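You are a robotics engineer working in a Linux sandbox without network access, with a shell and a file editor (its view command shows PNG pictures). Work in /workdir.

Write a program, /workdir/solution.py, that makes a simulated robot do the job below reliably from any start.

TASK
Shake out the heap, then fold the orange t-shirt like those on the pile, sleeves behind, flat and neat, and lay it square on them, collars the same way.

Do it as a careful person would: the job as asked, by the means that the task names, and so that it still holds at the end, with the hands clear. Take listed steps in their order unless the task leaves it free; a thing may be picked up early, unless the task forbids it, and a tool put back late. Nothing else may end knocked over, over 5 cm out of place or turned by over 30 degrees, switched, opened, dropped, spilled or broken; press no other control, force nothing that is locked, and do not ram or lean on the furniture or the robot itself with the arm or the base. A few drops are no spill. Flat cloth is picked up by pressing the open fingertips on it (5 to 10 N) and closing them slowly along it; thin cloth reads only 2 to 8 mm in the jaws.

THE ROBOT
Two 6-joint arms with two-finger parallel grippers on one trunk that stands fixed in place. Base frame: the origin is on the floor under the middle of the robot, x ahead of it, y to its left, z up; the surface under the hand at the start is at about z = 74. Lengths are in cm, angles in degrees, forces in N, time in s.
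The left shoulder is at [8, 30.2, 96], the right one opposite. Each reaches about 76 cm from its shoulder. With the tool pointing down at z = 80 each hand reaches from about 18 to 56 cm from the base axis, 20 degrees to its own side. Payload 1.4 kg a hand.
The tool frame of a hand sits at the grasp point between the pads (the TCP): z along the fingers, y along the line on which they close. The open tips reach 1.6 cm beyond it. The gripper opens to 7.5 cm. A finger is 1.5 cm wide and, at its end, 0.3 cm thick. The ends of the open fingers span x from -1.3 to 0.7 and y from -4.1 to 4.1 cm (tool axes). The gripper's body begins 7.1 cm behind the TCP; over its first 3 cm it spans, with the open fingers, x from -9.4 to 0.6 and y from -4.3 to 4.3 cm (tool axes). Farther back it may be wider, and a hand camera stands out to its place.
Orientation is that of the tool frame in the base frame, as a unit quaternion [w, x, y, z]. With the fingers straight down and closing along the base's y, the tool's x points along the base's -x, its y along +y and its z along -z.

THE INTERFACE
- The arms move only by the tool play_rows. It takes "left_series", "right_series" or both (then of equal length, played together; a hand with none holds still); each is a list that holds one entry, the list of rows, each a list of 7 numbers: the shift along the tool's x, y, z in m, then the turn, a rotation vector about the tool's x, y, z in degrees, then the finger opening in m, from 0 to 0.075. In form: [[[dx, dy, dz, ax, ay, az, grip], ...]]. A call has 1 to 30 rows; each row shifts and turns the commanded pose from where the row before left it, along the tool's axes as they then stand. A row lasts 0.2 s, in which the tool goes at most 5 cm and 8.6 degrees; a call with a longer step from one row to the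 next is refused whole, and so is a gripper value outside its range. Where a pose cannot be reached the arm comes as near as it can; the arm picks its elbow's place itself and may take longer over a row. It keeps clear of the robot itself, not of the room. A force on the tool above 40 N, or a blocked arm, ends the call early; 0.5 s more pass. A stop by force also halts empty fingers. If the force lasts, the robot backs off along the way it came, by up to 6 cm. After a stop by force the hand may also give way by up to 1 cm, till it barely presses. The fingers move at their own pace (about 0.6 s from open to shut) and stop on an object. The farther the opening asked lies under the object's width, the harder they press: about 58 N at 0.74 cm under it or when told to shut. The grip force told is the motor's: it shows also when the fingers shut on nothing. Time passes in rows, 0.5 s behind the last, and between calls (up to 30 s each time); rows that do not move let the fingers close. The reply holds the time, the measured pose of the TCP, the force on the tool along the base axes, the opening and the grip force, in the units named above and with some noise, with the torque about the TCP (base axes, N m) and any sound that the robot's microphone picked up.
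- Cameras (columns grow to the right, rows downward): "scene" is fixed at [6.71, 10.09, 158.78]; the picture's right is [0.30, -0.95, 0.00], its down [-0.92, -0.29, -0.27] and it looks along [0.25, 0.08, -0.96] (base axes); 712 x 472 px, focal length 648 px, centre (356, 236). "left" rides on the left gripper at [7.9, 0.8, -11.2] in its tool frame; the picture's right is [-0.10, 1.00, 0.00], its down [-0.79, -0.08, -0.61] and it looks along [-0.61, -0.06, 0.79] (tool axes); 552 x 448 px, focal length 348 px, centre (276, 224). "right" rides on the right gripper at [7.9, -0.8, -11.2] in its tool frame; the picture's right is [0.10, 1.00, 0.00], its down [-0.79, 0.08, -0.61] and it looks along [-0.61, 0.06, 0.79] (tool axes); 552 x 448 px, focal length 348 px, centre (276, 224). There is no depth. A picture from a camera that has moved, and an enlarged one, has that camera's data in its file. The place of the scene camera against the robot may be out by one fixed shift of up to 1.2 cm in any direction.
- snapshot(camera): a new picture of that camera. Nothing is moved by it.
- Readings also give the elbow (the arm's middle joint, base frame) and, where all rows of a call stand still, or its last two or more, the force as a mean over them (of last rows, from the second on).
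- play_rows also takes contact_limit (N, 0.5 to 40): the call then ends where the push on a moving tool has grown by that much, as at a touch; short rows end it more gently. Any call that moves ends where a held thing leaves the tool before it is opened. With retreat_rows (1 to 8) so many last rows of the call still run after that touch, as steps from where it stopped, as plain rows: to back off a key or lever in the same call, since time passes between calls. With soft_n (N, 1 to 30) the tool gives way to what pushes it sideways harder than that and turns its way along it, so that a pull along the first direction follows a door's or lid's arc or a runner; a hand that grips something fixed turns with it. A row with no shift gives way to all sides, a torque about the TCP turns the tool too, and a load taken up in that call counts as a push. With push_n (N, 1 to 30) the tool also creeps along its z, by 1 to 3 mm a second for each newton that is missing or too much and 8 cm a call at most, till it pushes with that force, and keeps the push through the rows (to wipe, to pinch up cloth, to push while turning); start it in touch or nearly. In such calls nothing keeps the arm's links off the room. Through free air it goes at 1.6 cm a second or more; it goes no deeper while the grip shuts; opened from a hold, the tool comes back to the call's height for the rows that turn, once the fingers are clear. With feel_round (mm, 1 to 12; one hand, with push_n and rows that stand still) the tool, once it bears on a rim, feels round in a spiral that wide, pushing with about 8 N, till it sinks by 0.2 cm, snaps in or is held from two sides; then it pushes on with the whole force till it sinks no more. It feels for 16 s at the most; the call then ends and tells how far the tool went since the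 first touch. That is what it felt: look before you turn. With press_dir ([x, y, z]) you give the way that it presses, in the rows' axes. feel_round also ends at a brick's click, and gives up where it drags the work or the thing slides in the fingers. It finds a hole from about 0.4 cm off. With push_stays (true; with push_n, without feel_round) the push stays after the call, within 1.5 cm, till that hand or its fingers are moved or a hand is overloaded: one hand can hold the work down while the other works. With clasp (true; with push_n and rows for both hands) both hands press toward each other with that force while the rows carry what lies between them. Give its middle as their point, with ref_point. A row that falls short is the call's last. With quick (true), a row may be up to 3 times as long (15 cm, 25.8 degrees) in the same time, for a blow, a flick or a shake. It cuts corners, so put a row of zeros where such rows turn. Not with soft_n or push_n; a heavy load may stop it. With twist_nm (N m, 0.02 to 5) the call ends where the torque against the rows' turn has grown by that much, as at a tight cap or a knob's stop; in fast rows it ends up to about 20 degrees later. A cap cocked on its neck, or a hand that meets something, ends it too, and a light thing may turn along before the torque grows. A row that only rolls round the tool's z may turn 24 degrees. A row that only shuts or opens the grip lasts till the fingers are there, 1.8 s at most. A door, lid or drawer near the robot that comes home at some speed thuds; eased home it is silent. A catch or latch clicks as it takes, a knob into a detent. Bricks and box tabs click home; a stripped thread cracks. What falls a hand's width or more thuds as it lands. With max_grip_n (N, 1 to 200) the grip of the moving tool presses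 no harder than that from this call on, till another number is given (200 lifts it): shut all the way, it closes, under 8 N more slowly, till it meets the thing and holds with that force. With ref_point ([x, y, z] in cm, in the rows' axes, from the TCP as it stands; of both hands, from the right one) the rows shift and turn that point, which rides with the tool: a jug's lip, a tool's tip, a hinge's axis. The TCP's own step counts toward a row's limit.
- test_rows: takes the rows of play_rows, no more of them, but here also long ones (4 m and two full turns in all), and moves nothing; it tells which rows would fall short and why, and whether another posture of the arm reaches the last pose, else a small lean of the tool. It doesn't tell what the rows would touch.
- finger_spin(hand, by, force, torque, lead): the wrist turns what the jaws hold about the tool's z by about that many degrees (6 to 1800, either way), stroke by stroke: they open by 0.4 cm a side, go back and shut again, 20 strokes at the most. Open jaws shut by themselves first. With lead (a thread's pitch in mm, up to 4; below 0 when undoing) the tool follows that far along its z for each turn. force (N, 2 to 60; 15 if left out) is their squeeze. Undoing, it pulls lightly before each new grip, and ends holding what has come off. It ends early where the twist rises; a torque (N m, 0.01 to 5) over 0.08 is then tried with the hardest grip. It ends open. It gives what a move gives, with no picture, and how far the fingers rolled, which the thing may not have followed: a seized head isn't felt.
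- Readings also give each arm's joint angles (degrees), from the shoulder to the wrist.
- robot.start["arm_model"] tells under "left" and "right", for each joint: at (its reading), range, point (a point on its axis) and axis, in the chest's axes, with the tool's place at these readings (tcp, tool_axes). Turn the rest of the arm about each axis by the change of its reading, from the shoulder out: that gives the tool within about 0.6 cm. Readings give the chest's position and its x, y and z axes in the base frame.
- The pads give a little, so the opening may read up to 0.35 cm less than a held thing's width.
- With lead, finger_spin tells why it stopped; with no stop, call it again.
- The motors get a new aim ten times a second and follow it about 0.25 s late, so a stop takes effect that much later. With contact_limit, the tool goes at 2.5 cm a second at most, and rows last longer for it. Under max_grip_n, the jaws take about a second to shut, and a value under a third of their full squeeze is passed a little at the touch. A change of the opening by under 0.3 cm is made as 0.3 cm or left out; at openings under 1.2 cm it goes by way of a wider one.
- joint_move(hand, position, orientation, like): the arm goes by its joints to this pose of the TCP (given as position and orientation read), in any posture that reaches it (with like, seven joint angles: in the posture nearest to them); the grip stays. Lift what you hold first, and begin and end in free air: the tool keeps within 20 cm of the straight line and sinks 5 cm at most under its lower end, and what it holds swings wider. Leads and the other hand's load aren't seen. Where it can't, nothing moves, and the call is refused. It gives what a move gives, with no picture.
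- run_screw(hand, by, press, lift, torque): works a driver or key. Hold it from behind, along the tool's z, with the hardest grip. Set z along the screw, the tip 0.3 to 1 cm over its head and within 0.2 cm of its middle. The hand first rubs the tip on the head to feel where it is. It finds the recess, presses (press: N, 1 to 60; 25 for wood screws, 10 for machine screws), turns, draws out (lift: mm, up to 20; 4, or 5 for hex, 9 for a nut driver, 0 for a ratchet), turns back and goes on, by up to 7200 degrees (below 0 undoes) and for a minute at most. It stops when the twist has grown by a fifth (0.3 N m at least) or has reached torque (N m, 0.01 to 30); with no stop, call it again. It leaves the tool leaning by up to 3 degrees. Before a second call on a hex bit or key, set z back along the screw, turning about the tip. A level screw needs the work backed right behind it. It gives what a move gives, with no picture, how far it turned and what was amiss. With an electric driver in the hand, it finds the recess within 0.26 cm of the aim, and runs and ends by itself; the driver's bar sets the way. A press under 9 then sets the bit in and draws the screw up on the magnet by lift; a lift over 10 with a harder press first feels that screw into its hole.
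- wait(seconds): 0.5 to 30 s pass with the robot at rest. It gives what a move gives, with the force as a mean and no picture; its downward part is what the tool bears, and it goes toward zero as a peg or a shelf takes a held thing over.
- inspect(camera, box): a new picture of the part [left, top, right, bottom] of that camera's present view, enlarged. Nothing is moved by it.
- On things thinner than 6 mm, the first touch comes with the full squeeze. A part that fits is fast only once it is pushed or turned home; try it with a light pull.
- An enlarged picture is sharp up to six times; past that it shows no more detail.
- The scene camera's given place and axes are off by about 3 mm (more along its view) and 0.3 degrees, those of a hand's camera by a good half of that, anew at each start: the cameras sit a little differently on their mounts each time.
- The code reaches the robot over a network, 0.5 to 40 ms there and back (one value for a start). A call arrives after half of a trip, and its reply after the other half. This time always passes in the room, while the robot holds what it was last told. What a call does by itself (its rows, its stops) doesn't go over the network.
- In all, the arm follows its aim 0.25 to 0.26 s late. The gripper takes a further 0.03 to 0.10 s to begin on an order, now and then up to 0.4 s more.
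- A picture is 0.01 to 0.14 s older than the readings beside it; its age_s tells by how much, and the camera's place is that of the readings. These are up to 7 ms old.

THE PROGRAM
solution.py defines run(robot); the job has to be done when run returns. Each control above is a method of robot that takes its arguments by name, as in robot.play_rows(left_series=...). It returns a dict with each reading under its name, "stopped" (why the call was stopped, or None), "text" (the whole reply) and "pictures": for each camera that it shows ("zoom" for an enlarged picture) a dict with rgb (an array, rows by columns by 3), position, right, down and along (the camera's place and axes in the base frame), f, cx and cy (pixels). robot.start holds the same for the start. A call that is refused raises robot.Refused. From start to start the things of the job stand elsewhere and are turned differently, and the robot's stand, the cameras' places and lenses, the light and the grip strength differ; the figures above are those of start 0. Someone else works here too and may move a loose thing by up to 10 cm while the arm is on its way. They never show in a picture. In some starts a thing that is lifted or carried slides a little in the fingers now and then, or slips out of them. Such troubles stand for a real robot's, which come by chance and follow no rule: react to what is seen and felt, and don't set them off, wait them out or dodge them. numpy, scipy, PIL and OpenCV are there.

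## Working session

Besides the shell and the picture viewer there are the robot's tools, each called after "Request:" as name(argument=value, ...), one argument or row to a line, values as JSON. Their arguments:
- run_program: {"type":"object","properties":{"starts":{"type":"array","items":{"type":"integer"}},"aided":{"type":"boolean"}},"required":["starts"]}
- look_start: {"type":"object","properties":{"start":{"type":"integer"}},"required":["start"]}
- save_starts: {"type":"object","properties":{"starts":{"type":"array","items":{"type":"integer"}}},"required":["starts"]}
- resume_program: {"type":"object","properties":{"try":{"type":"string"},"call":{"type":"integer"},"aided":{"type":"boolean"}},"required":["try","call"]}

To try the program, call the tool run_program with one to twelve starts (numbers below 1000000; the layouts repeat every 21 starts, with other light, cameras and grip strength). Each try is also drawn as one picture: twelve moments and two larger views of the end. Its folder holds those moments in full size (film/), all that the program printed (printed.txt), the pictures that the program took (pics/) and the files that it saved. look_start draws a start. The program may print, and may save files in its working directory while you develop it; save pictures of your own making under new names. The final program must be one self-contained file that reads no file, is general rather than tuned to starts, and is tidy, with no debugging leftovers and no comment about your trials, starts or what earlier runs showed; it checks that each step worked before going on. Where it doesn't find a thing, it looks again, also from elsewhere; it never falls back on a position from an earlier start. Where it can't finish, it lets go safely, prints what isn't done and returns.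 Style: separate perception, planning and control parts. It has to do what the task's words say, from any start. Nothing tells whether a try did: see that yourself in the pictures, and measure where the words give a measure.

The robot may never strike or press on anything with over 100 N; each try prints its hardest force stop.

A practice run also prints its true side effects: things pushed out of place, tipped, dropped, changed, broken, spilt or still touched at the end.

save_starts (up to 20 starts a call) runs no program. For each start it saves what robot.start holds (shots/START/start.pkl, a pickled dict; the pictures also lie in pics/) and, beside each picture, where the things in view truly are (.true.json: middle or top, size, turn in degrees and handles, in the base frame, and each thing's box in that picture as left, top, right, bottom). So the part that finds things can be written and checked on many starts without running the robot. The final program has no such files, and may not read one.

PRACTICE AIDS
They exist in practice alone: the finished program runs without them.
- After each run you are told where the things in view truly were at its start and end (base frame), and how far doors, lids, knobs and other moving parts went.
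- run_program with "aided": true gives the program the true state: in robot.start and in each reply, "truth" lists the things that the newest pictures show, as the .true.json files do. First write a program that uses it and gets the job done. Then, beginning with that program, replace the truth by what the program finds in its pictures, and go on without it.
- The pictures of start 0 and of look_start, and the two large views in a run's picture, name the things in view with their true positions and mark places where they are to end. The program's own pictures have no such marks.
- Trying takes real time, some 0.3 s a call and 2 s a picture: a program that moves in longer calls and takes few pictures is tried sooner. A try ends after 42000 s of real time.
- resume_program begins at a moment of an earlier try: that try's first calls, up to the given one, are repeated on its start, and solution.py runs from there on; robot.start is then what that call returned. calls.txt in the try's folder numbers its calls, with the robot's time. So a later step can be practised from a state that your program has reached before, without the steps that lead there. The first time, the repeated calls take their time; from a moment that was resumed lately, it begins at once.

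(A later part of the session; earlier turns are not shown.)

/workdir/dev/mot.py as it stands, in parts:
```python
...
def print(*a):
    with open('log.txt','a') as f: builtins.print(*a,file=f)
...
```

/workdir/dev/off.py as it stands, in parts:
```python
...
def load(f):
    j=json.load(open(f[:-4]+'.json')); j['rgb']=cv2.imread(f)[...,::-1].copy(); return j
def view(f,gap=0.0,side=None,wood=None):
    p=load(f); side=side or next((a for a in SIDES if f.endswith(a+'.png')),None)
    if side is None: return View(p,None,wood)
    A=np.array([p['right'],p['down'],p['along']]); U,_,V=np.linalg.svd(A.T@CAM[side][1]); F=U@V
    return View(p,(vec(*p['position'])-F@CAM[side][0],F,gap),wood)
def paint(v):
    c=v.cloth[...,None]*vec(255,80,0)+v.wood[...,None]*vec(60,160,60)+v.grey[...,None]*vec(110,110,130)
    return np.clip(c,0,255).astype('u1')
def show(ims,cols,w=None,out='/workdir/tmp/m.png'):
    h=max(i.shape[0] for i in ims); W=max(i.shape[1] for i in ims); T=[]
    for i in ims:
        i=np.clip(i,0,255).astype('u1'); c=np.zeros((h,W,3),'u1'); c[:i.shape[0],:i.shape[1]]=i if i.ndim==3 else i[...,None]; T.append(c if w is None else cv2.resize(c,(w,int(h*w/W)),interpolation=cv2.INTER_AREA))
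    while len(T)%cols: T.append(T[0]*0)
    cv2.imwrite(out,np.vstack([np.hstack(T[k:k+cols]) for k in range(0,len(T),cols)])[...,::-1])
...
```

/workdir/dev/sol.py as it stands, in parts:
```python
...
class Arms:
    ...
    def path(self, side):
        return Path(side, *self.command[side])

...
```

```bash
cd /workdir; cat src/a_head.py src/c_perception.py
```

```text
"""Shake out a heaped t-shirt, fold it like those on the pile and lay it on them.

Lengths are in cm, angles in degrees and forces in N, all in the robot's base frame.
"""
from collections import namedtuple
from contextlib import suppress
from copy import copy

import cv2
import numpy as np
from scipy import ndimage
from scipy.optimize import least_squares, minimize
from scipy.spatial.transform import Rotation

LEFT, RIGHT = "left", "right"
SIDES = (LEFT, RIGHT)
SIGN = {LEFT: 1.0, RIGHT: -1.0}
OTHER = {LEFT: RIGHT, RIGHT: LEFT}
UP = np.array([0.0, 0.0, 1.0])

TABLE = 74.0
TABLE_LEFT = 50.0  # the table reaches at least this far to the left
BOARD_SIZE = np.array([38.0, 31.0])
BOARD_TOP = 75.0
FOLDED_SIZE = np.array([37.2, 28.6])
PILE_TOP = 78.9
HEM_WIDTH = 46.4
HEM_TO_DOT = 46.7


class Trouble(Exception):
    """A step did not work out."""


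def vec(*values):
    return np.array(values, float)


def wrap(angle):
    return (angle + 180) % 360 - 180


def norm(v):
    return np.linalg.norm(v, axis=-1)


def unit(v):
    return v / np.maximum(norm(v), 1e-9)[..., None]


def bearing(v):
    return np.degrees(np.arctan2(v[..., 1], v[..., 0]))


def towards(angle):
    return vec(np.cos(np.radians(angle)), np.sin(np.radians(angle)))


def turned(v, angle):
    return (turn(2, angle)[..., :2, :2] @ v[..., None])[..., 0]


def at_height(spots, height):
    spots = np.asarray(spots, float)[..., :2]
    return np.concatenate([spots, np.full(spots.shape[:-1] + (1,), height)], -1)


def turn(axis, angle):
    """Rotation matrices about a coordinate axis."""
    a = np.radians(np.asarray(angle, float))
    i, j = (axis + 1) % 3, (axis + 2) % 3
    m = np.zeros(a.shape + (3, 3))
    m[..., axis, axis] = 1
    m[..., i, i] = m[..., j, j] = np.cos(a)
    m[..., j, i], m[..., i, j] = np.sin(a), -np.sin(a)
    return m


def angle_between(a, b):
    return np.degrees(np.arccos(np.clip(((a * b).sum((-1, -2)) - 1) / 2, -1, 1)))


class Place(namedtuple("Place", "origin heading")):
    """A frame on the table top: u runs along the heading, v to its left."""

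    @property
    def axes(self):
        return np.stack([towards(self.heading), towards(self.heading + 90)])

    def spot(self, u, v=0.0):
        return self.origin + vec(u, v) @ self.axes

    def local(self, spots):
        return (np.asarray(spots)[..., :2] - self.origin) @ self.axes.T

    def moved(self, u=0.0, v=0.0, angle=0.0):
        return Place(self.spot(u, v), self.heading + angle)

    def grid(self, size, count):
        """Spots all over a rectangle of this size round the origin."""
        parts = np.linspace(-0.5, 0.5, count)
        return np.array([self.spot(u * size[0], v * size[1]) for u in parts for v in parts])

    def outside(self, spots, size):
        """Signed distance from a rectangle of this size round the origin."""
        return (np.abs(self.local(spots)) - np.asarray(size) / 2).max(-1)
# ------------------------------------------------------------------ perception

CELL = 0.25
GRID = np.stack(np.meshgrid(np.arange(0, 105, CELL), np.arange(-100, 70, CELL), indexing="ij"), -1)
WORK_AREA = np.stack(np.mgrid[27:80, -55:48], -1).astype(float)
USUAL_WOOD = vec(0.26, 0.42)
ORANGE_WEIGHTS = [(30.0, 58.5, -3.0), (-15.0, 24.0, 39.5), (-0.7, -9.1, 0.6)]  # at dark, middling and bright green values
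FINGER_OUTLINE = np.array([[0.9, -0.2, 2.1], [0.9, 0.7, 2.1], [-1.4, -0.2, 2.1], [-1.4, 0.7, 2.1],
                           [0.9, -0.2, -7.5], [0.9, 3.0, -7.5], [0.9, 2.9, -4.0], [-3.0, 2.9, -4.0]])
PALM_OUTLINE = np.array([[x, y, z] for x in (-6.0, 1.2) for y in (-5.3, 5.3) for z in (-6.9, -10.0)])


def blur(image, sigma):
    return cv2.GaussianBlur(image.astype(np.float32), (0, 0), sigma)


def ramp(value, low, high):
    return np.clip((value - low) / (high - low), 0, 1)


def disc(radius):
    size = 2 * int(round(radius / CELL)) + 1
    return cv2.getStructuringElement(cv2.MORPH_ELLIPSE, (size, size))


def glare(rays):
    """How much a ray's slant toward the light behind the table may wash colours out (0 to 1)."""
    return ramp(rays[..., 0] / np.maximum(-rays[..., 2], 1e-6), 0.3, 0.75)


class View:
    """One picture with its camera, and for each pixel how much it looks like cloth, wood or neither."""

    def __init__(self, picture, hand=None, wood_colour=None):
        self.origin = vec(*picture["position"])
        self.axes = np.array([picture["right"], picture["down"], picture["along"]], float)
        self.focal, self.centre = picture["f"], vec(picture["cx"], picture["cy"]) - 0.5
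        self.hand = hand
        self.rgb = blur(np.asarray(picture["rgb"]), 0.9)
        self.free = np.ones(self.rgb.shape[:2], np.float32)
        if hand is not None:
            self._hide_gripper(*hand)
        red, green, blue = np.moveaxis(np.log(self.rgb + 14), -1, 0)
        self.shade, self.tint = green, np.stack([red - green, green - blue], -1)
        self.wood_colour = self._find_wood_colour() if wood_colour is None else wood_colour
        self._classify(USUAL_WOOD if self.wood_colour is None else self.wood_colour)

    def _hide_gripper(self, point, frame, gap):
        fingers = [(FINGER_OUTLINE + vec(0, gap / 2, 0)) * vec(1, sign, 1) for sign in (1, -1)]
        for outline in fingers + [PALM_OUTLINE]:
            pixels = np.clip(self.project(in_tool(point, frame, outline)), -2e4, 2e4)
            cv2.fillConvexPoly(self.free, cv2.convexHull(pixels.astype(np.int32)), 0)

    def _find_wood_colour(self):
        """The table's tint under this camera's cast: the least red of the warm colours in the work area."""
        points = at_height(WORK_AREA, TABLE)
        rgb, tint = self.sample(self.rgb, points), self.sample(self.tint, points)
        tint = tint[(self.sample(self.free, points) > 0.9) & (self.steepness(points) > 0.6) & (rgb[..., 0] < 235)
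                    & (rgb[..., 1] > 50) & (tint[..., 0] > 0.11) & (tint[..., 1] > 0.22)]
        if len(tint) < 200:
            return None
        return np.median(tint[tint[:, 0] < np.percentile(tint[:, 0], 20) + 0.1], 0)

    def _classify(self, wood_colour):
        """In the shade cloth is redder than wood; in bright light, where the red burns out, it is the yellower of the two."""
        red, green = self.rgb[..., 0], self.rgb[..., 1]
        reddish, yellowish = np.moveaxis(self.tint - wood_colour.astype(np.float32), -1, 0)
        self.burnt = ramp(red, 225, 248)
        warm = ramp(np.minimum(reddish + 0.3 * self.burnt + 0.14, yellowish + 0.24), -0.03, 0.03)
        legible = self.free * ramp(red, 25, 45) * ramp(green, 240, 195)
        by_red, by_yellow, bias = (np.float32(np.interp(green, (40, 140, 200), weights)) for weights in ORANGE_WEIGHTS)
        orange = by_red * reddish + by_yellow * yellowish + bias + 8 * float((wood_colour - USUAL_WOOD).sum())
        bright, grain = ramp(green, 135, 175), self._grain(legible * warm)

        def usual(chosen, prior, count):
            return np.median(np.append(orange[chosen & (legible * warm > 0.5)], np.full(count, prior)))

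        levels = [np.clip(usual((orange > 2) & (bright < 0.5), 5, 2000) / 2 - 3, -0.6, 2)]
        for band in (np.abs(green - middle) < 15 for middle in (170, 200)):
            smooth, striped = band & (grain < -0.25) & (orange > 1), band & (grain > 0.1) & (orange < 4)
            levels.append(np.clip((usual(smooth, 4, 300) + usual(striped, -4, 300)) / 2, 0, 5))
        orange = ramp(orange - np.float32(np.interp(green, (135, 170, 195), levels)) - (1 + 6 * bright) * grain, -1.5, 1.5)
        self.cloth, self.wood, self.grey = legible * warm * orange, legible * warm * (1 - orange), legible * (1 - warm)

    def _grain(self, warm):
        """For each pixel whether stripes run along the table's length round it: above 0 on wood, below 0 on smooth cloth."""
        points, cell = at_height(GRID[::2, ::2], TABLE), 2 * CELL
        weight = (self.sample(warm, points) > 0.3) * (self.steepness(points) > 0.45)
        blue = self.sample(np.log(blur(self.rgb[..., 2], 1.0) + 14), points)

        def mean(values, radius):
            return blur(values * weight, radius / cell) / (blur(weight, radius / cell) + 1e-4)

        across, along = np.square(np.gradient(mean(blue, 0.5) - mean(blue, 1.3)))
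        grain = np.maximum(mean((across - along) / np.maximum(across + along, 0.012 ** 2) - 0.35, 2.5), -0.35)
        corners = np.float32([[0, 0], [1, 0], [1, 1], [0, 1]]) * 40 + (160, 120)
        local = (points[corners[:, 1].astype(int), corners[:, 0].astype(int)] - self.origin) @ self.axes.T
        mapping = cv2.getPerspectiveTransform(np.float32(corners), np.float32(self.centre + self.focal * local[:, :2] / local[:, 2:]))
        return cv2.warpPerspective(np.float32(grain), mapping, self.free.shape[::-1])

    def burnt_box(self):
        """The part of the picture in which the work area is overexposed, if there is much of it."""
        points = at_height(WORK_AREA, TABLE)
        burnt = (self.sample(self.free * (self.rgb[..., 1] > 190) * self.burnt, points) > 0.5) & (self.steepness(points) > 0.65)
        if burnt.sum() < 250:
            return None
        low, high = np.percentile(self.project(points[burnt]), [1, 99], axis=0)
        size = vec(*self.free.shape[::-1])
        half = np.maximum((high - low) / 2 + 10, size / 6)
        return [int(edge) for edge in np.clip([(low + high) / 2 - half, (low + high) / 2 + half], 0, size).ravel()]

    def moved(self, spin, shift):
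        """This hand's view, had the hand been turned about its TCP and shifted that much."""
        view, spin = copy(self), Rotation.from_rotvec(spin, degrees=True).as_matrix()
        view.axes, view.origin = self.axes @ spin.T, self.hand[0] + at_height(shift, 0) + spin @ (self.origin - self.hand[0])
        return view

    def project(self, points):
        local = (points - self.origin) @ self.axes.T
        return self.centre + self.focal * local[..., :2] / np.maximum(local[..., 2:], 0.1)

    def sample(self, image, points):
        """The image's values at a 2-D array of points; 0 outside the picture."""
        pixels = self.project(points).astype(np.float32)
        return cv2.remap(image.astype(np.float32, copy=False), pixels, None, cv2.INTER_LINEAR)

    def through(self, points, height):
        """Where the rays to these points cross another height."""
        rays = points - self.origin
        return self.origin + rays * ((height - self.origin[2]) / rays[..., 2:])

    def steepness(self, points):
        return -unit(points - self.origin)[..., 2]

    def evidence(self, points):
        """Cloth, wood and grey at a 2-D array of points, each weighted by how far this view can be trusted there."""
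        trust = ramp(self.steepness(points), 0.5, 0.75) * (1.0 if self.hand is None else 0.4)
        pale = trust * (1 - 0.8 * glare(points - self.origin))
        return np.array([trust * self.sample(self.cloth, points), pale * self.sample(self.wood, points),
                         pale * self.sample(self.grey, points)])

    def off_pile(self, points, pile, size, low, high):
        """How far the rays to these points pass by a block on the pile's place."""
        return np.min([pile.outside(self.through(points, height), size) for height in np.linspace(low, high, 3)], 0)


def hand_error(view, references, centre, reach):
    """The turn and the shift of a hand that make its view of the cloth's edges round a spot agree with other views."""
    cell = 0.3 + reach / 100
    steps = np.arange(-reach, reach, cell)
    points = at_height(centre + np.stack(np.meshgrid(steps, steps, indexing="ij"), -1), TABLE + 0.4)
    cloth, wood, _ = sum(reference.evidence(points) for reference in references)
    target, known = (cloth - wood) / (cloth + wood + 0.01), ramp(cloth + wood, 0.1, 0.3) * ramp(view.steepness(points), 0.4, 0.55)
    colours = np.dstack([view.cloth, view.wood])

    def misfit(p, softness):
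        cloth, wood = np.moveaxis(view.moved(p[:3], p[3:]).sample(colours, points), -1, 0)
        return np.append(blur(known * (cloth - wood - target * (cloth + wood)), softness / cell)[::2, ::2], p * (0.5, 0.5, 0.5, 1.1, 1.1))

    def slopes(p, softness):
        return np.stack([misfit(p + step, softness) - misfit(p - step, softness) for step in 0.15 * np.eye(5)], 1) / 0.3

    p = np.zeros(5)
    for softness in (1.8, 0.7):
        for _ in range(4):
            errors, slope = misfit(p, softness), slopes(p, softness)
            weights = np.append(1 / np.hypot(1, errors[:-5] / 0.4), np.ones(5))
            p = p - np.linalg.solve(slope.T * weights @ slope, slope.T * weights @ errors)
    return p[:3], p[3:]


def pile_misfit(samples, pile, softness):
    """How badly a pile at this place explains the sampled colours."""
    total = 0.0
    for view, points, cloth, wood, grey in samples:
        shirts = ramp(view.off_pile(points, pile, FOLDED_SIZE + 0.2, BOARD_TOP + 0.7, PILE_TOP - 0.6), softness, -softness)
        rim = ramp(view.off_pile(points, pile, BOARD_SIZE, TABLE, BOARD_TOP), softness, -softness) * (1 - shirts)
        total += shirts @ (wood - cloth) + rim @ (wood - 0.5 * grey)
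    return total


def cloth_vote(views, points):
    """From 1 where the views agree on cloth to -1 where they agree on wood; 0 where neither is seen."""
    cloth, wood, _ = sum(view.evidence(points) for view in views)
    return (cloth - wood) / (cloth + wood + 0.05)


def unseen(views, spots):
    """Which of these spots on the table show neither cloth nor wood."""
    return sum(view.evidence(at_height(spots, TABLE + 1)[None])[:2, 0].sum(0) for view in views) < 0.15


def pile_candidates(views, guess):
    """The best rough place for a rectangle of the pile's size: near the guess, or else anywhere, with the best one across it."""
    points = at_height(GRID[::4, ::4], PILE_TOP - 1)
    score = cloth_vote(views, points).astype(np.float32)
    near = norm(points[..., :2] - guess.origin) < 16 if guess else True
    offsets = np.stack(np.mgrid[-30:31, -30:31], -1)
    found = []
    for heading in guess.heading + np.arange(-36, 37, 6) if guess else range(-90, 90, 6):
        gap = Place(vec(0, 0), heading).outside(offsets, FOLDED_SIZE)
        match = near * cv2.filter2D(score, -1, (gap < -0.5) - 0.4 * ((gap > 1) & (gap < 5)), borderType=cv2.BORDER_CONSTANT)
        found.append((match.max(), Place(points.reshape(-1, 3)[match.argmax(), :2], heading)))
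    best = max(found, key=lambda item: item[0])[1]
    across = [item for item in found if abs(wrap(2 * (item[1].heading - best.heading))) > 130]
    return [best, guess or max(across, key=lambda item: item[0])[1]]


def fit_pile(views, pile):
    """Refine the pile's place."""
    for reach, softness, stride in ((8, 2.0, 4), (4.5, 0.5, 2)):
        points = at_height(GRID[::stride, ::stride], PILE_TOP - 2)
        points = points[np.abs(pile.outside(points, FOLDED_SIZE + 2)) < reach][None]
        samples = []
        for view in views:
            colours = view.evidence(points)[:, 0]
            seen = colours.sum(0) > 0.02
            samples.append((view, points[0, seen], *colours[:, seen]))
        simplex = softness * np.vstack([np.zeros(3), np.diag([1.0, 1.0, 3.0])])
        fit = minimize(lambda p: pile_misfit(samples, pile.moved(*p), softness) + 0.02 * p @ p, np.zeros(3),
                       method="Nelder-Mead", options={"initial_simplex": simplex, "xatol": 0.05, "fatol": 0.5})
        pile = pile.moved(*fit.x)
    return pile


def overhang(views, pile):
    """How far cloth sticks out beside the pile, in views that are taken from one place."""
    points = at_height(pile.origin + np.stack(np.mgrid[-28:28:0.5, -24:24:0.5], -1) @ pile.axes, PILE_TOP + 1)
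    cloth, wood, grey = sum(view.evidence(points) for view in views)
    labels, _ = ndimage.label(ndimage.binary_opening((cloth > wood + grey) & (cloth > 0.1), np.ones((3, 3))))
    attached = (labels > 0) & np.isin(labels, labels[pile.outside(points, FOLDED_SIZE) < -3])
    return views[0].off_pile(points, pile, FOLDED_SIZE, PILE_TOP - 2, PILE_TOP + 4)[attached].max(initial=0)


def find_pile(views, guess, search):
    """The pile's place, and how much of its rim was seen to fit (0 to 1)."""
    points = GRID[::2, ::2]
    fits = []
    for start in pile_candidates(views, guess) if search else [guess]:
        pile = fit_pile(views, start)
        rim = at_height(points[np.abs(pile.outside(points, FOLDED_SIZE) + 2.5) < 1], PILE_TOP)
        round_it = at_height(points[np.abs(pile.outside(points, BOARD_SIZE) - 3) < 1], TABLE)
        fits.append((pile, (cloth_vote(views, rim[None]) > 0).mean() * (cloth_vote(views, round_it[None]) < -0.2).mean() ** 0.5))
    return max(fits, key=lambda fit: fit[1])
```

View /workdir/tmp/m1.png

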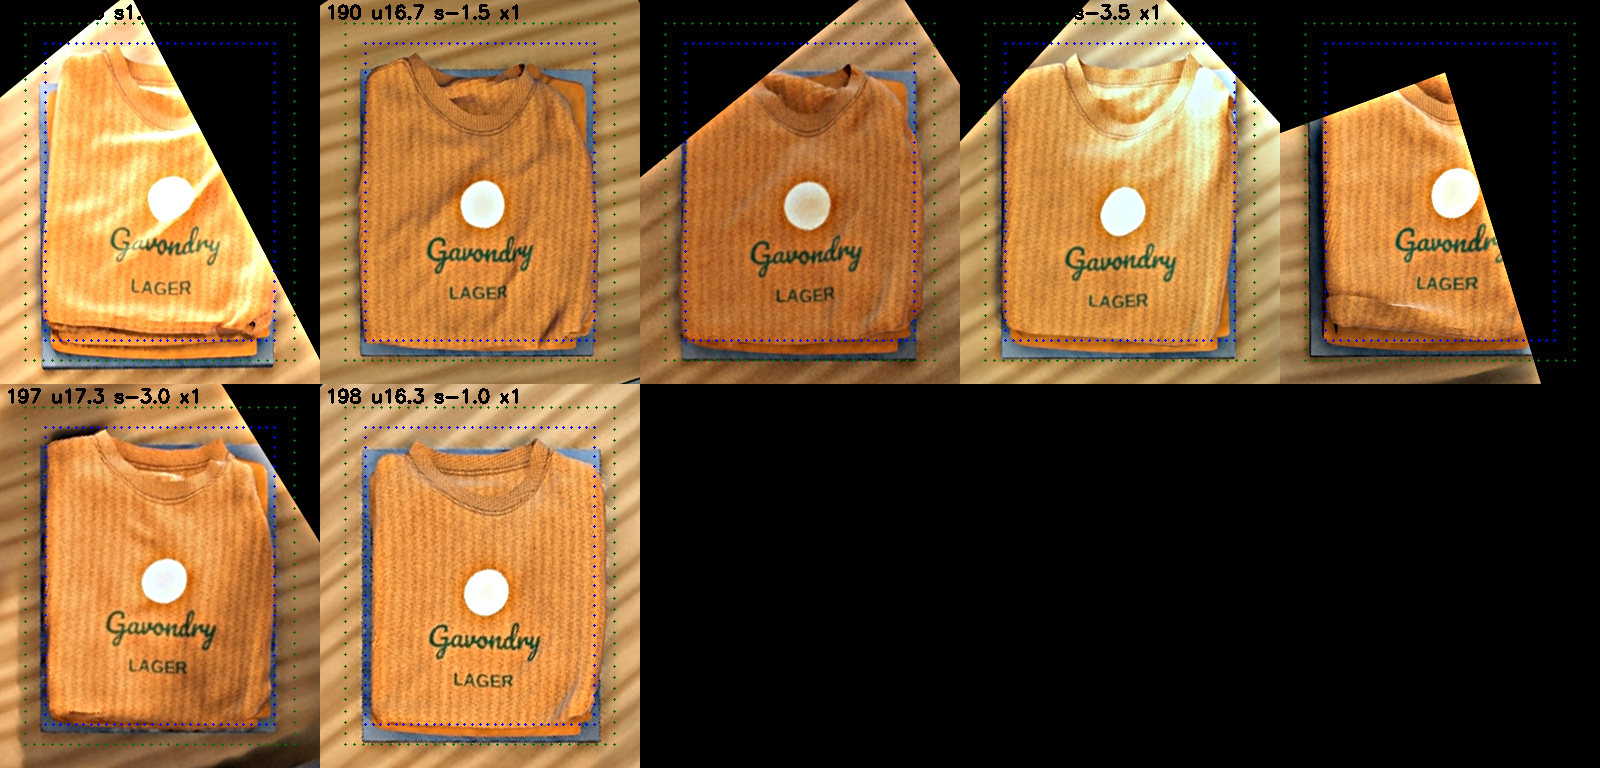

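View /workdir/runs/067_start189/film.png

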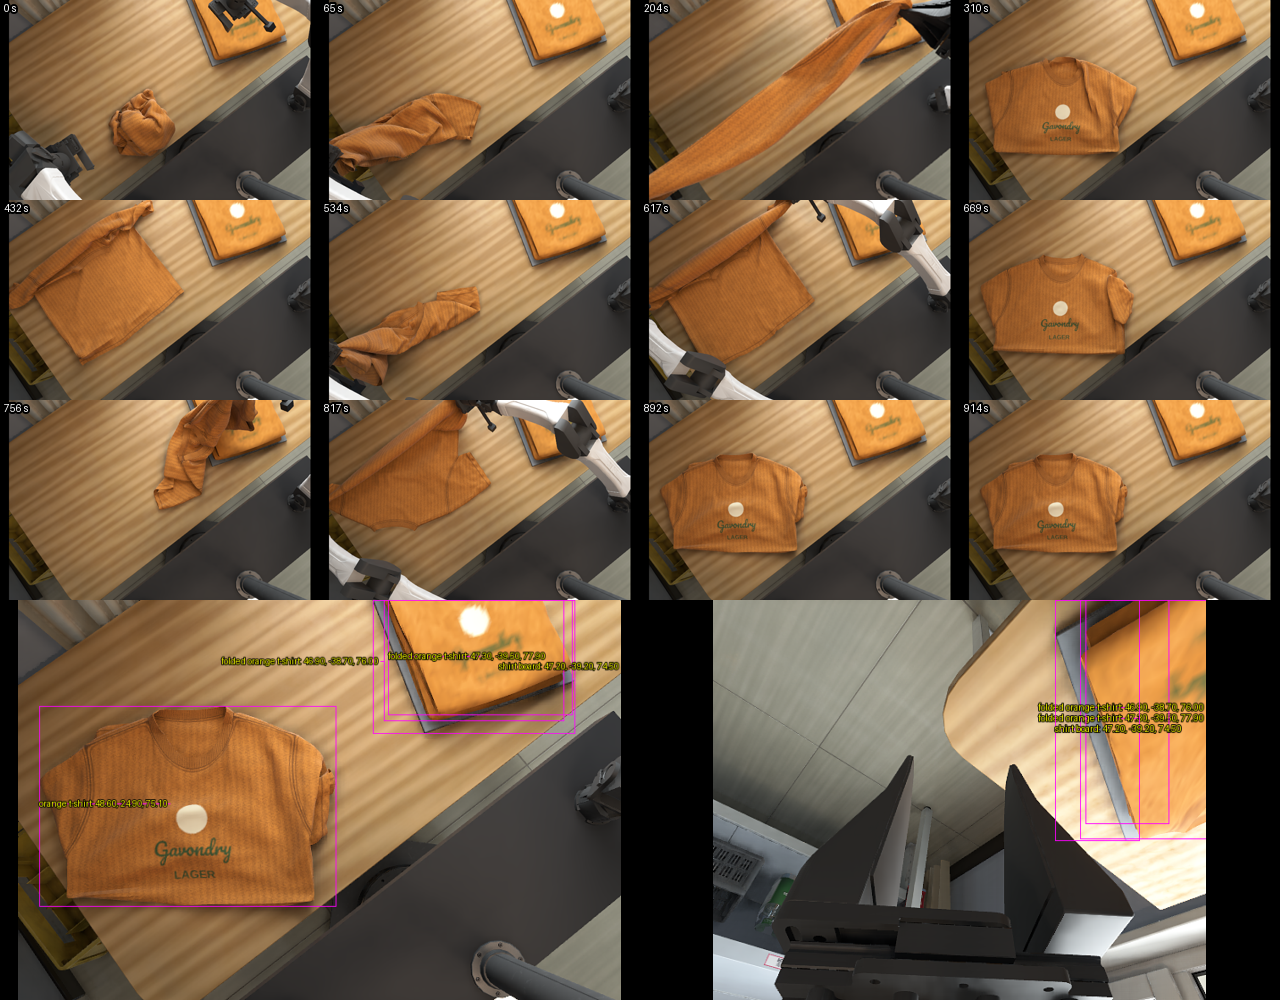

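View /workdir/runs/067_start199/film.png

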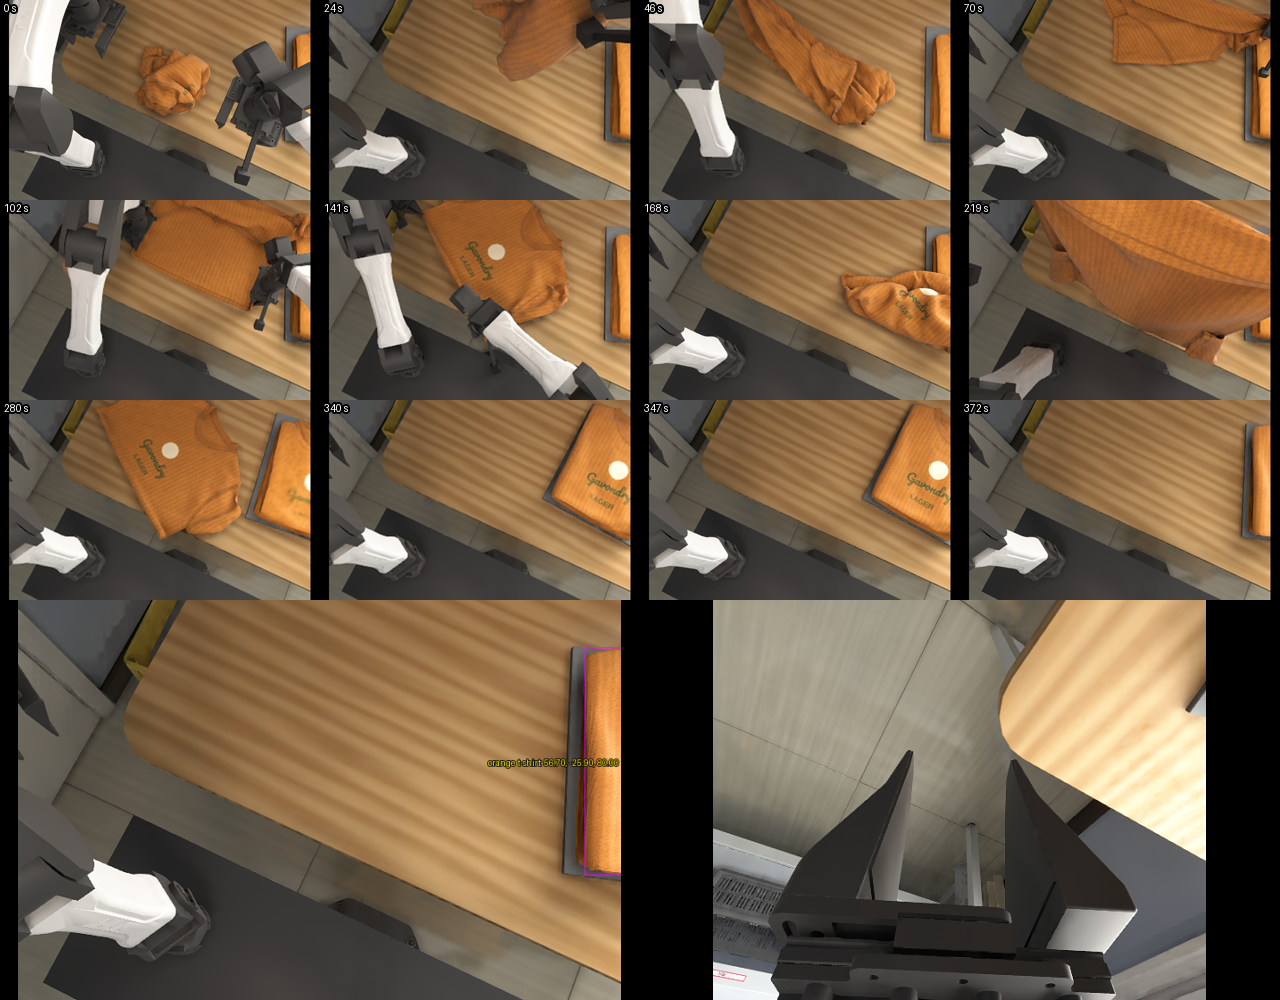

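```bash
cd /workdir; cat dev/off.py; ls runs/067_start189/pics/*.png | xargs -n1 basename | sort -n | tr '\n' ' '; echo; sed -n '/^class Eyes/,$p' src/e_control.py
```

```text
import sys,json,glob,pickle,os,time; sys.path.insert(0,'/workdir/dev')
from sol import *
np.set_printoptions(suppress=True,precision=1,linewidth=200)
CAM={LEFT:(vec(7.9,.8,-11.2),np.array([[-.1,.995,0],[-.79,-.08,-.61],[-.61,-.06,.79]])),RIGHT:(vec(7.9,-.8,-11.2),np.array([[.1,.995,0],[-.79,.08,-.61],[-.61,.06,.79]]))}
def load(f):
    j=json.load(open(f[:-4]+'.json')); j['rgb']=cv2.imread(f)[...,::-1].copy(); return j
def view(f,gap=0.0,side=None,wood=None):
    p=load(f); side=side or next((a for a in SIDES if f.endswith(a+'.png')),None)
    if side is None: return View(p,None,wood)
    A=np.array([p['right'],p['down'],p['along']]); U,_,V=np.linalg.svd(A.T@CAM[side][1]); F=U@V
    return View(p,(vec(*p['position'])-F@CAM[side][0],F,gap),wood)
def paint(v):
    c=v.cloth[...,None]*vec(255,80,0)+v.wood[...,None]*vec(60,160,60)+v.grey[...,None]*vec(110,110,130)
    return np.clip(c,0,255).astype('u1')
def show(ims,cols,w=None,out='/workdir/tmp/m.png'):
    h=max(i.shape[0] for i in ims); W=max(i.shape[1] for i in ims); T=[]
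    for i in ims:
        i=np.clip(i,0,255).astype('u1'); c=np.zeros((h,W,3),'u1'); c[:i.shape[0],:i.shape[1]]=i if i.ndim==3 else i[...,None]; T.append(c if w is None else cv2.resize(c,(w,int(h*w/W)),interpolation=cv2.INTER_AREA))
    while len(T)%cols: T.append(T[0]*0)
    cv2.imwrite(out,np.vstack([np.hstack(T[k:k+cols]) for k in range(0,len(T),cols)])[...,::-1])
def truth(s):
    "things by name for a layout"
    out={}
    for k in (s,s%21,s%21+21):
        for f in sorted(glob.glob(f'/workdir/shots/{k}/pics/*.true.json')):
            for t in json.load(open(f))['things']:
                n=t['name']+(' low' if t['name'].startswith('folded') and t['centre'][2]<77 else ''); out.setdefault(n,t)
    return out
def true_pile(s):
    T=truth(s); t=T.get('folded orange t-shirt') or T.get('shirt board')
    return None if t is None else Place(vec(*t['centre'][:2]),t['yaw']+90)
def true_pile(s):
    T=truth(s); t=T.get('folded orange t-shirt') or T.get('shirt board')
    for f in [] if t else glob.glob('/workdir/runs/030_start*/data.pkl'):
        if int(f.split('start')[1].split('/')[0])%21==s%21:
            for e in pickle.load(open(f,'rb')):
                if e[0]=='truth':
                    for x in e[2] or []:
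                        if x['name'].startswith('folded') and x['centre'][2]>77: t=t or x
    return None if t is None else Place(vec(*t['centre'][:2]),t['yaw']+90)
def run_views(run):
    "the Views of a dev run, with their records"
    out=[]
    R=pickle.load(open(f'/workdir/runs/{run}/views.pkl','rb')); F=sorted(glob.glob(f'/workdir/runs/{run}/pics/*.png'))
    for r,f in zip(R,F[len(F)-len(R):]):
        assert f.endswith(('zoom' if r['zoom'] else r['camera'])+'.png'),f
        r['load']=(lambda f=f,r=r,wood='run': View(load(f),r['hand'],r['wood'] if isinstance(wood,str) else wood)); r['file']=f; out.append(r)
    return out
000_left.png 000_right.png 000_scene.png 002_scene.png 003_scene.png 005_right.png 007_right.png 009_right.png 012_right.png 014_right.png 017_right.png 019_scene.png 020_scene.png 022_right.png 024_right.png 027_right.png 029_right.png 031_right.png 035_scene.png 037_right.png 044_scene.png 046_left.png 057_scene.png 059_right.png 074_scene.png 078_scene.png 087_scene.png 089_left.png 101_scene.png 104_scene.png 106_left.png 117_scene.png 120_scene.png 122_left.png 123_right.png 135_scene.png 137_left.png 139_left.png 145_scene.png 147_right.png 157_scene.png 160_scene.png 162_right.png 172_scene.png 175_scene.png 177_left.png 188_scene.png 191_scene.png 193_left.png 194_right.png 205_scene.png 207_left.png 208_right.png 217_scene.png 220_scene.png 222_right.png 227_scene.png 229_left.png 238_scene.png 240_right.png 251_scene.png 254_scene.png 261_scene.png 263_left.png 273_scene.png 276_scene.png 278_left.png 288_scene.png 291_scene.png 293_left.png 294_right.png 305_scene.png 307_left.png 308_right.png 312_right.png 321_scene.png 322_scene.png 324_right.png 326_right.png 328_right.png 330_right.png 332_right.png 334_right.png 338_scene.png 340_right.png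 345_scene.png 347_left.png 355_scene.png 357_right.png 368_scene.png 371_scene.png 378_scene.png 380_left.png 389_scene.png 392_scene.png 394_left.png 405_scene.png 408_scene.png 410_left.png 411_right.png 421_scene.png 423_left.png 424_right.png 432_scene.png 433_scene.png 435_right.png 437_right.png 439_right.png 441_right.png 443_right.png 445_right.png 446_zoom.png 449_scene.png 451_right.png 456_scene.png 458_left.png 466_scene.png 468_right.png 476_scene.png 479_scene.png 486_scene.png 488_left.png 500_scene.png 503_scene.png 510_scene.png 512_right.png 521_scene.png 524_scene.png 526_right.png 536_scene.png 539_scene.png 541_left.png 542_right.png 552_scene.png 554_left.png 555_right.png 563_scene.png 564_scene.png 566_right.png 568_right.png 570_right.png 572_right.png 573_zoom.png 575_right.png 577_right.png 
class Eyes:
    """Takes pictures, and remembers how each camera renders the table."""

    def __init__(self, robot, arms):
        self.robot, self.arms, self.wood_colours = robot, arms, {}
        self.wood_colours[LEFT] = View(robot.start["pictures"][LEFT], (*arms.pose(LEFT), arms.gap(LEFT))).wood_colour

    def _view(self, camera, picture):
        hand = (*self.arms.pose(camera), self.arms.gap(camera)) if camera in SIDES else None
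        view = View(picture, hand, self.wood_colours.get(camera))
        self.wood_colours[camera] = view.wood_colour
        note("view", camera, picture, view)
        return view

    def glance(self, camera):
        return self._view(camera, self.robot.snapshot(camera=camera)["pictures"][camera])

    def look(self, camera):
        """A view from a camera, and a closer, darker one where part of the table is burnt out."""
        views = [self.glance(camera)]
        box = views[0].burnt_box()
        if box:
            views.append(self._view(camera, self.robot.inspect(camera=camera, box=box)["pictures"]["zoom"]))
        return views

    def look_at(self, side, spots, wanted):
        """Views of some spots, above all the wanted ones, from a pose of the hand that is made for them."""
        self.arms.travel({side: viewpoint(side, spots, wanted, self.arms.command[OTHER[side]])}, 0.0)
        return self.look(side)

    def look_down(self, side, point):
        """Views from just above a point, where the slant of the hand's camera matters least."""
        frame = leaning(side, point + 8 * UP)
        self.arms.travel({side: (point + 8 * UP + at_height(2.5 * frame[:, 0], 0), frame)}, OPEN)
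        return self.look(side)
```

View /workdir/runs/067_start192/film.png

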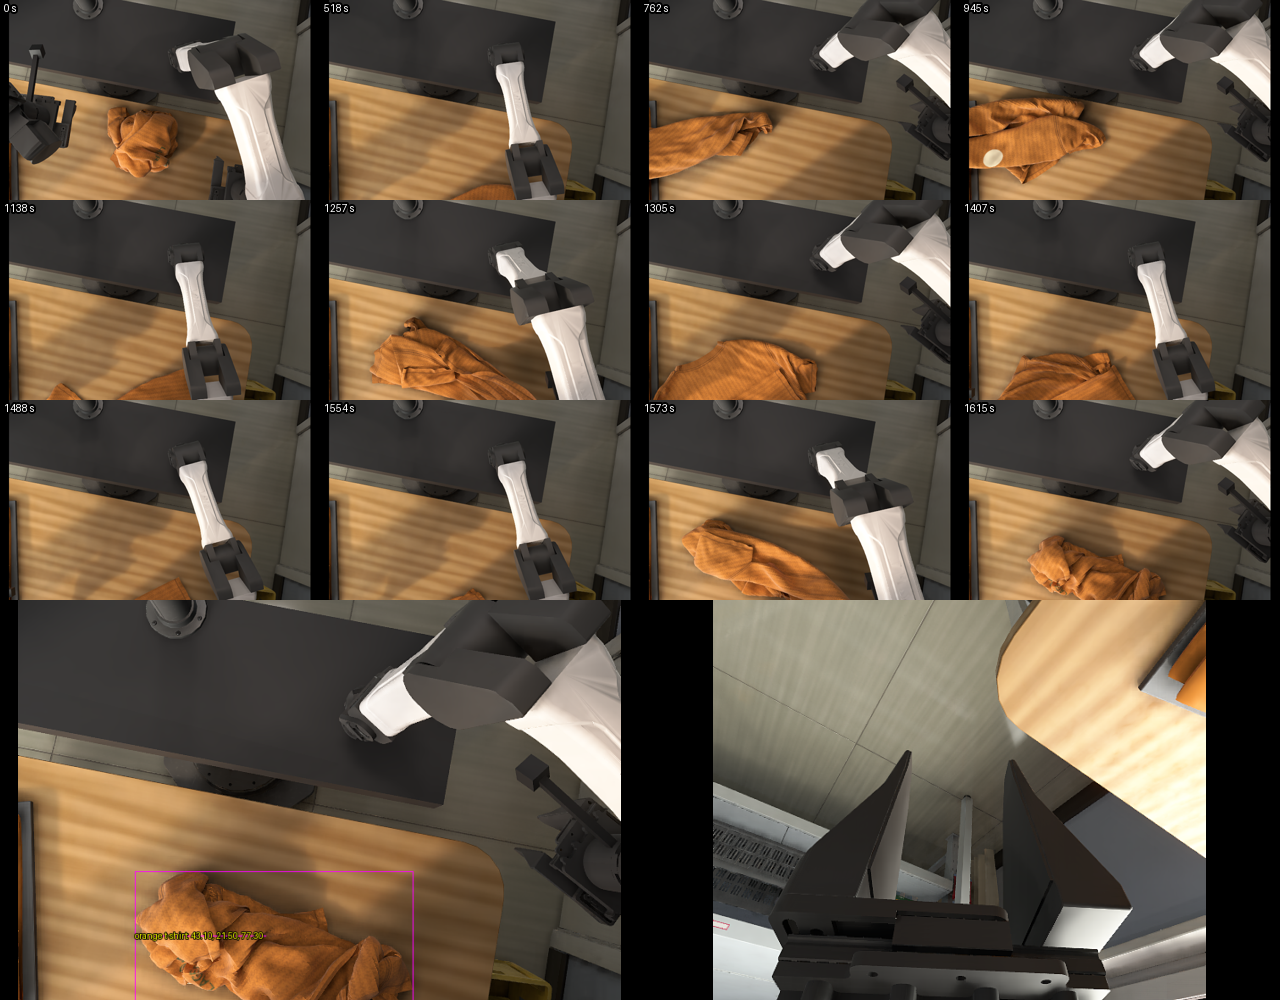

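```bash
cd /workdir; cat > tmp/p189.py <<'E'
import sys; sys.path.insert(0,'/workdir/dev')
from off import *
D='/workdir/runs/067_start189/pics/'
ws=view(D+'002_scene.png').wood_colour; wr=view(D+'005_right.png').wood_colour
np.set_printoptions(precision=3)
print(ws,wr,view(D+'000_right.png',7.5).wood_colour,view(D+'000_left.png',7.5).wood_colour)
ims=[]
for f in ['000_right','005_right','007_right','009_right','012_right','324_right','326_right']:
    v=view(D+f+'.png',wood=wr); print(f,view(D+f+'.png').wood_colour)
    ims+=[load(D+f+'.png')['rgb'],paint(v)]
v=view(D+'322_scene.png',wood=ws); ims+=[v.rgb,paint(v)]
show(ims,4,450)
E
python3 tmp/p189.py
```

```text
[0.231 0.363] [0.314 0.609] [0.196 0.368] [0.245 0.389]
000_right [0.204 0.378]
005_right [0.314 0.609]
007_right [0.177 0.345]
009_right None
012_right [0.303 0.604]
324_right [0.311 0.609]
326_right [0.325 0.642]
```

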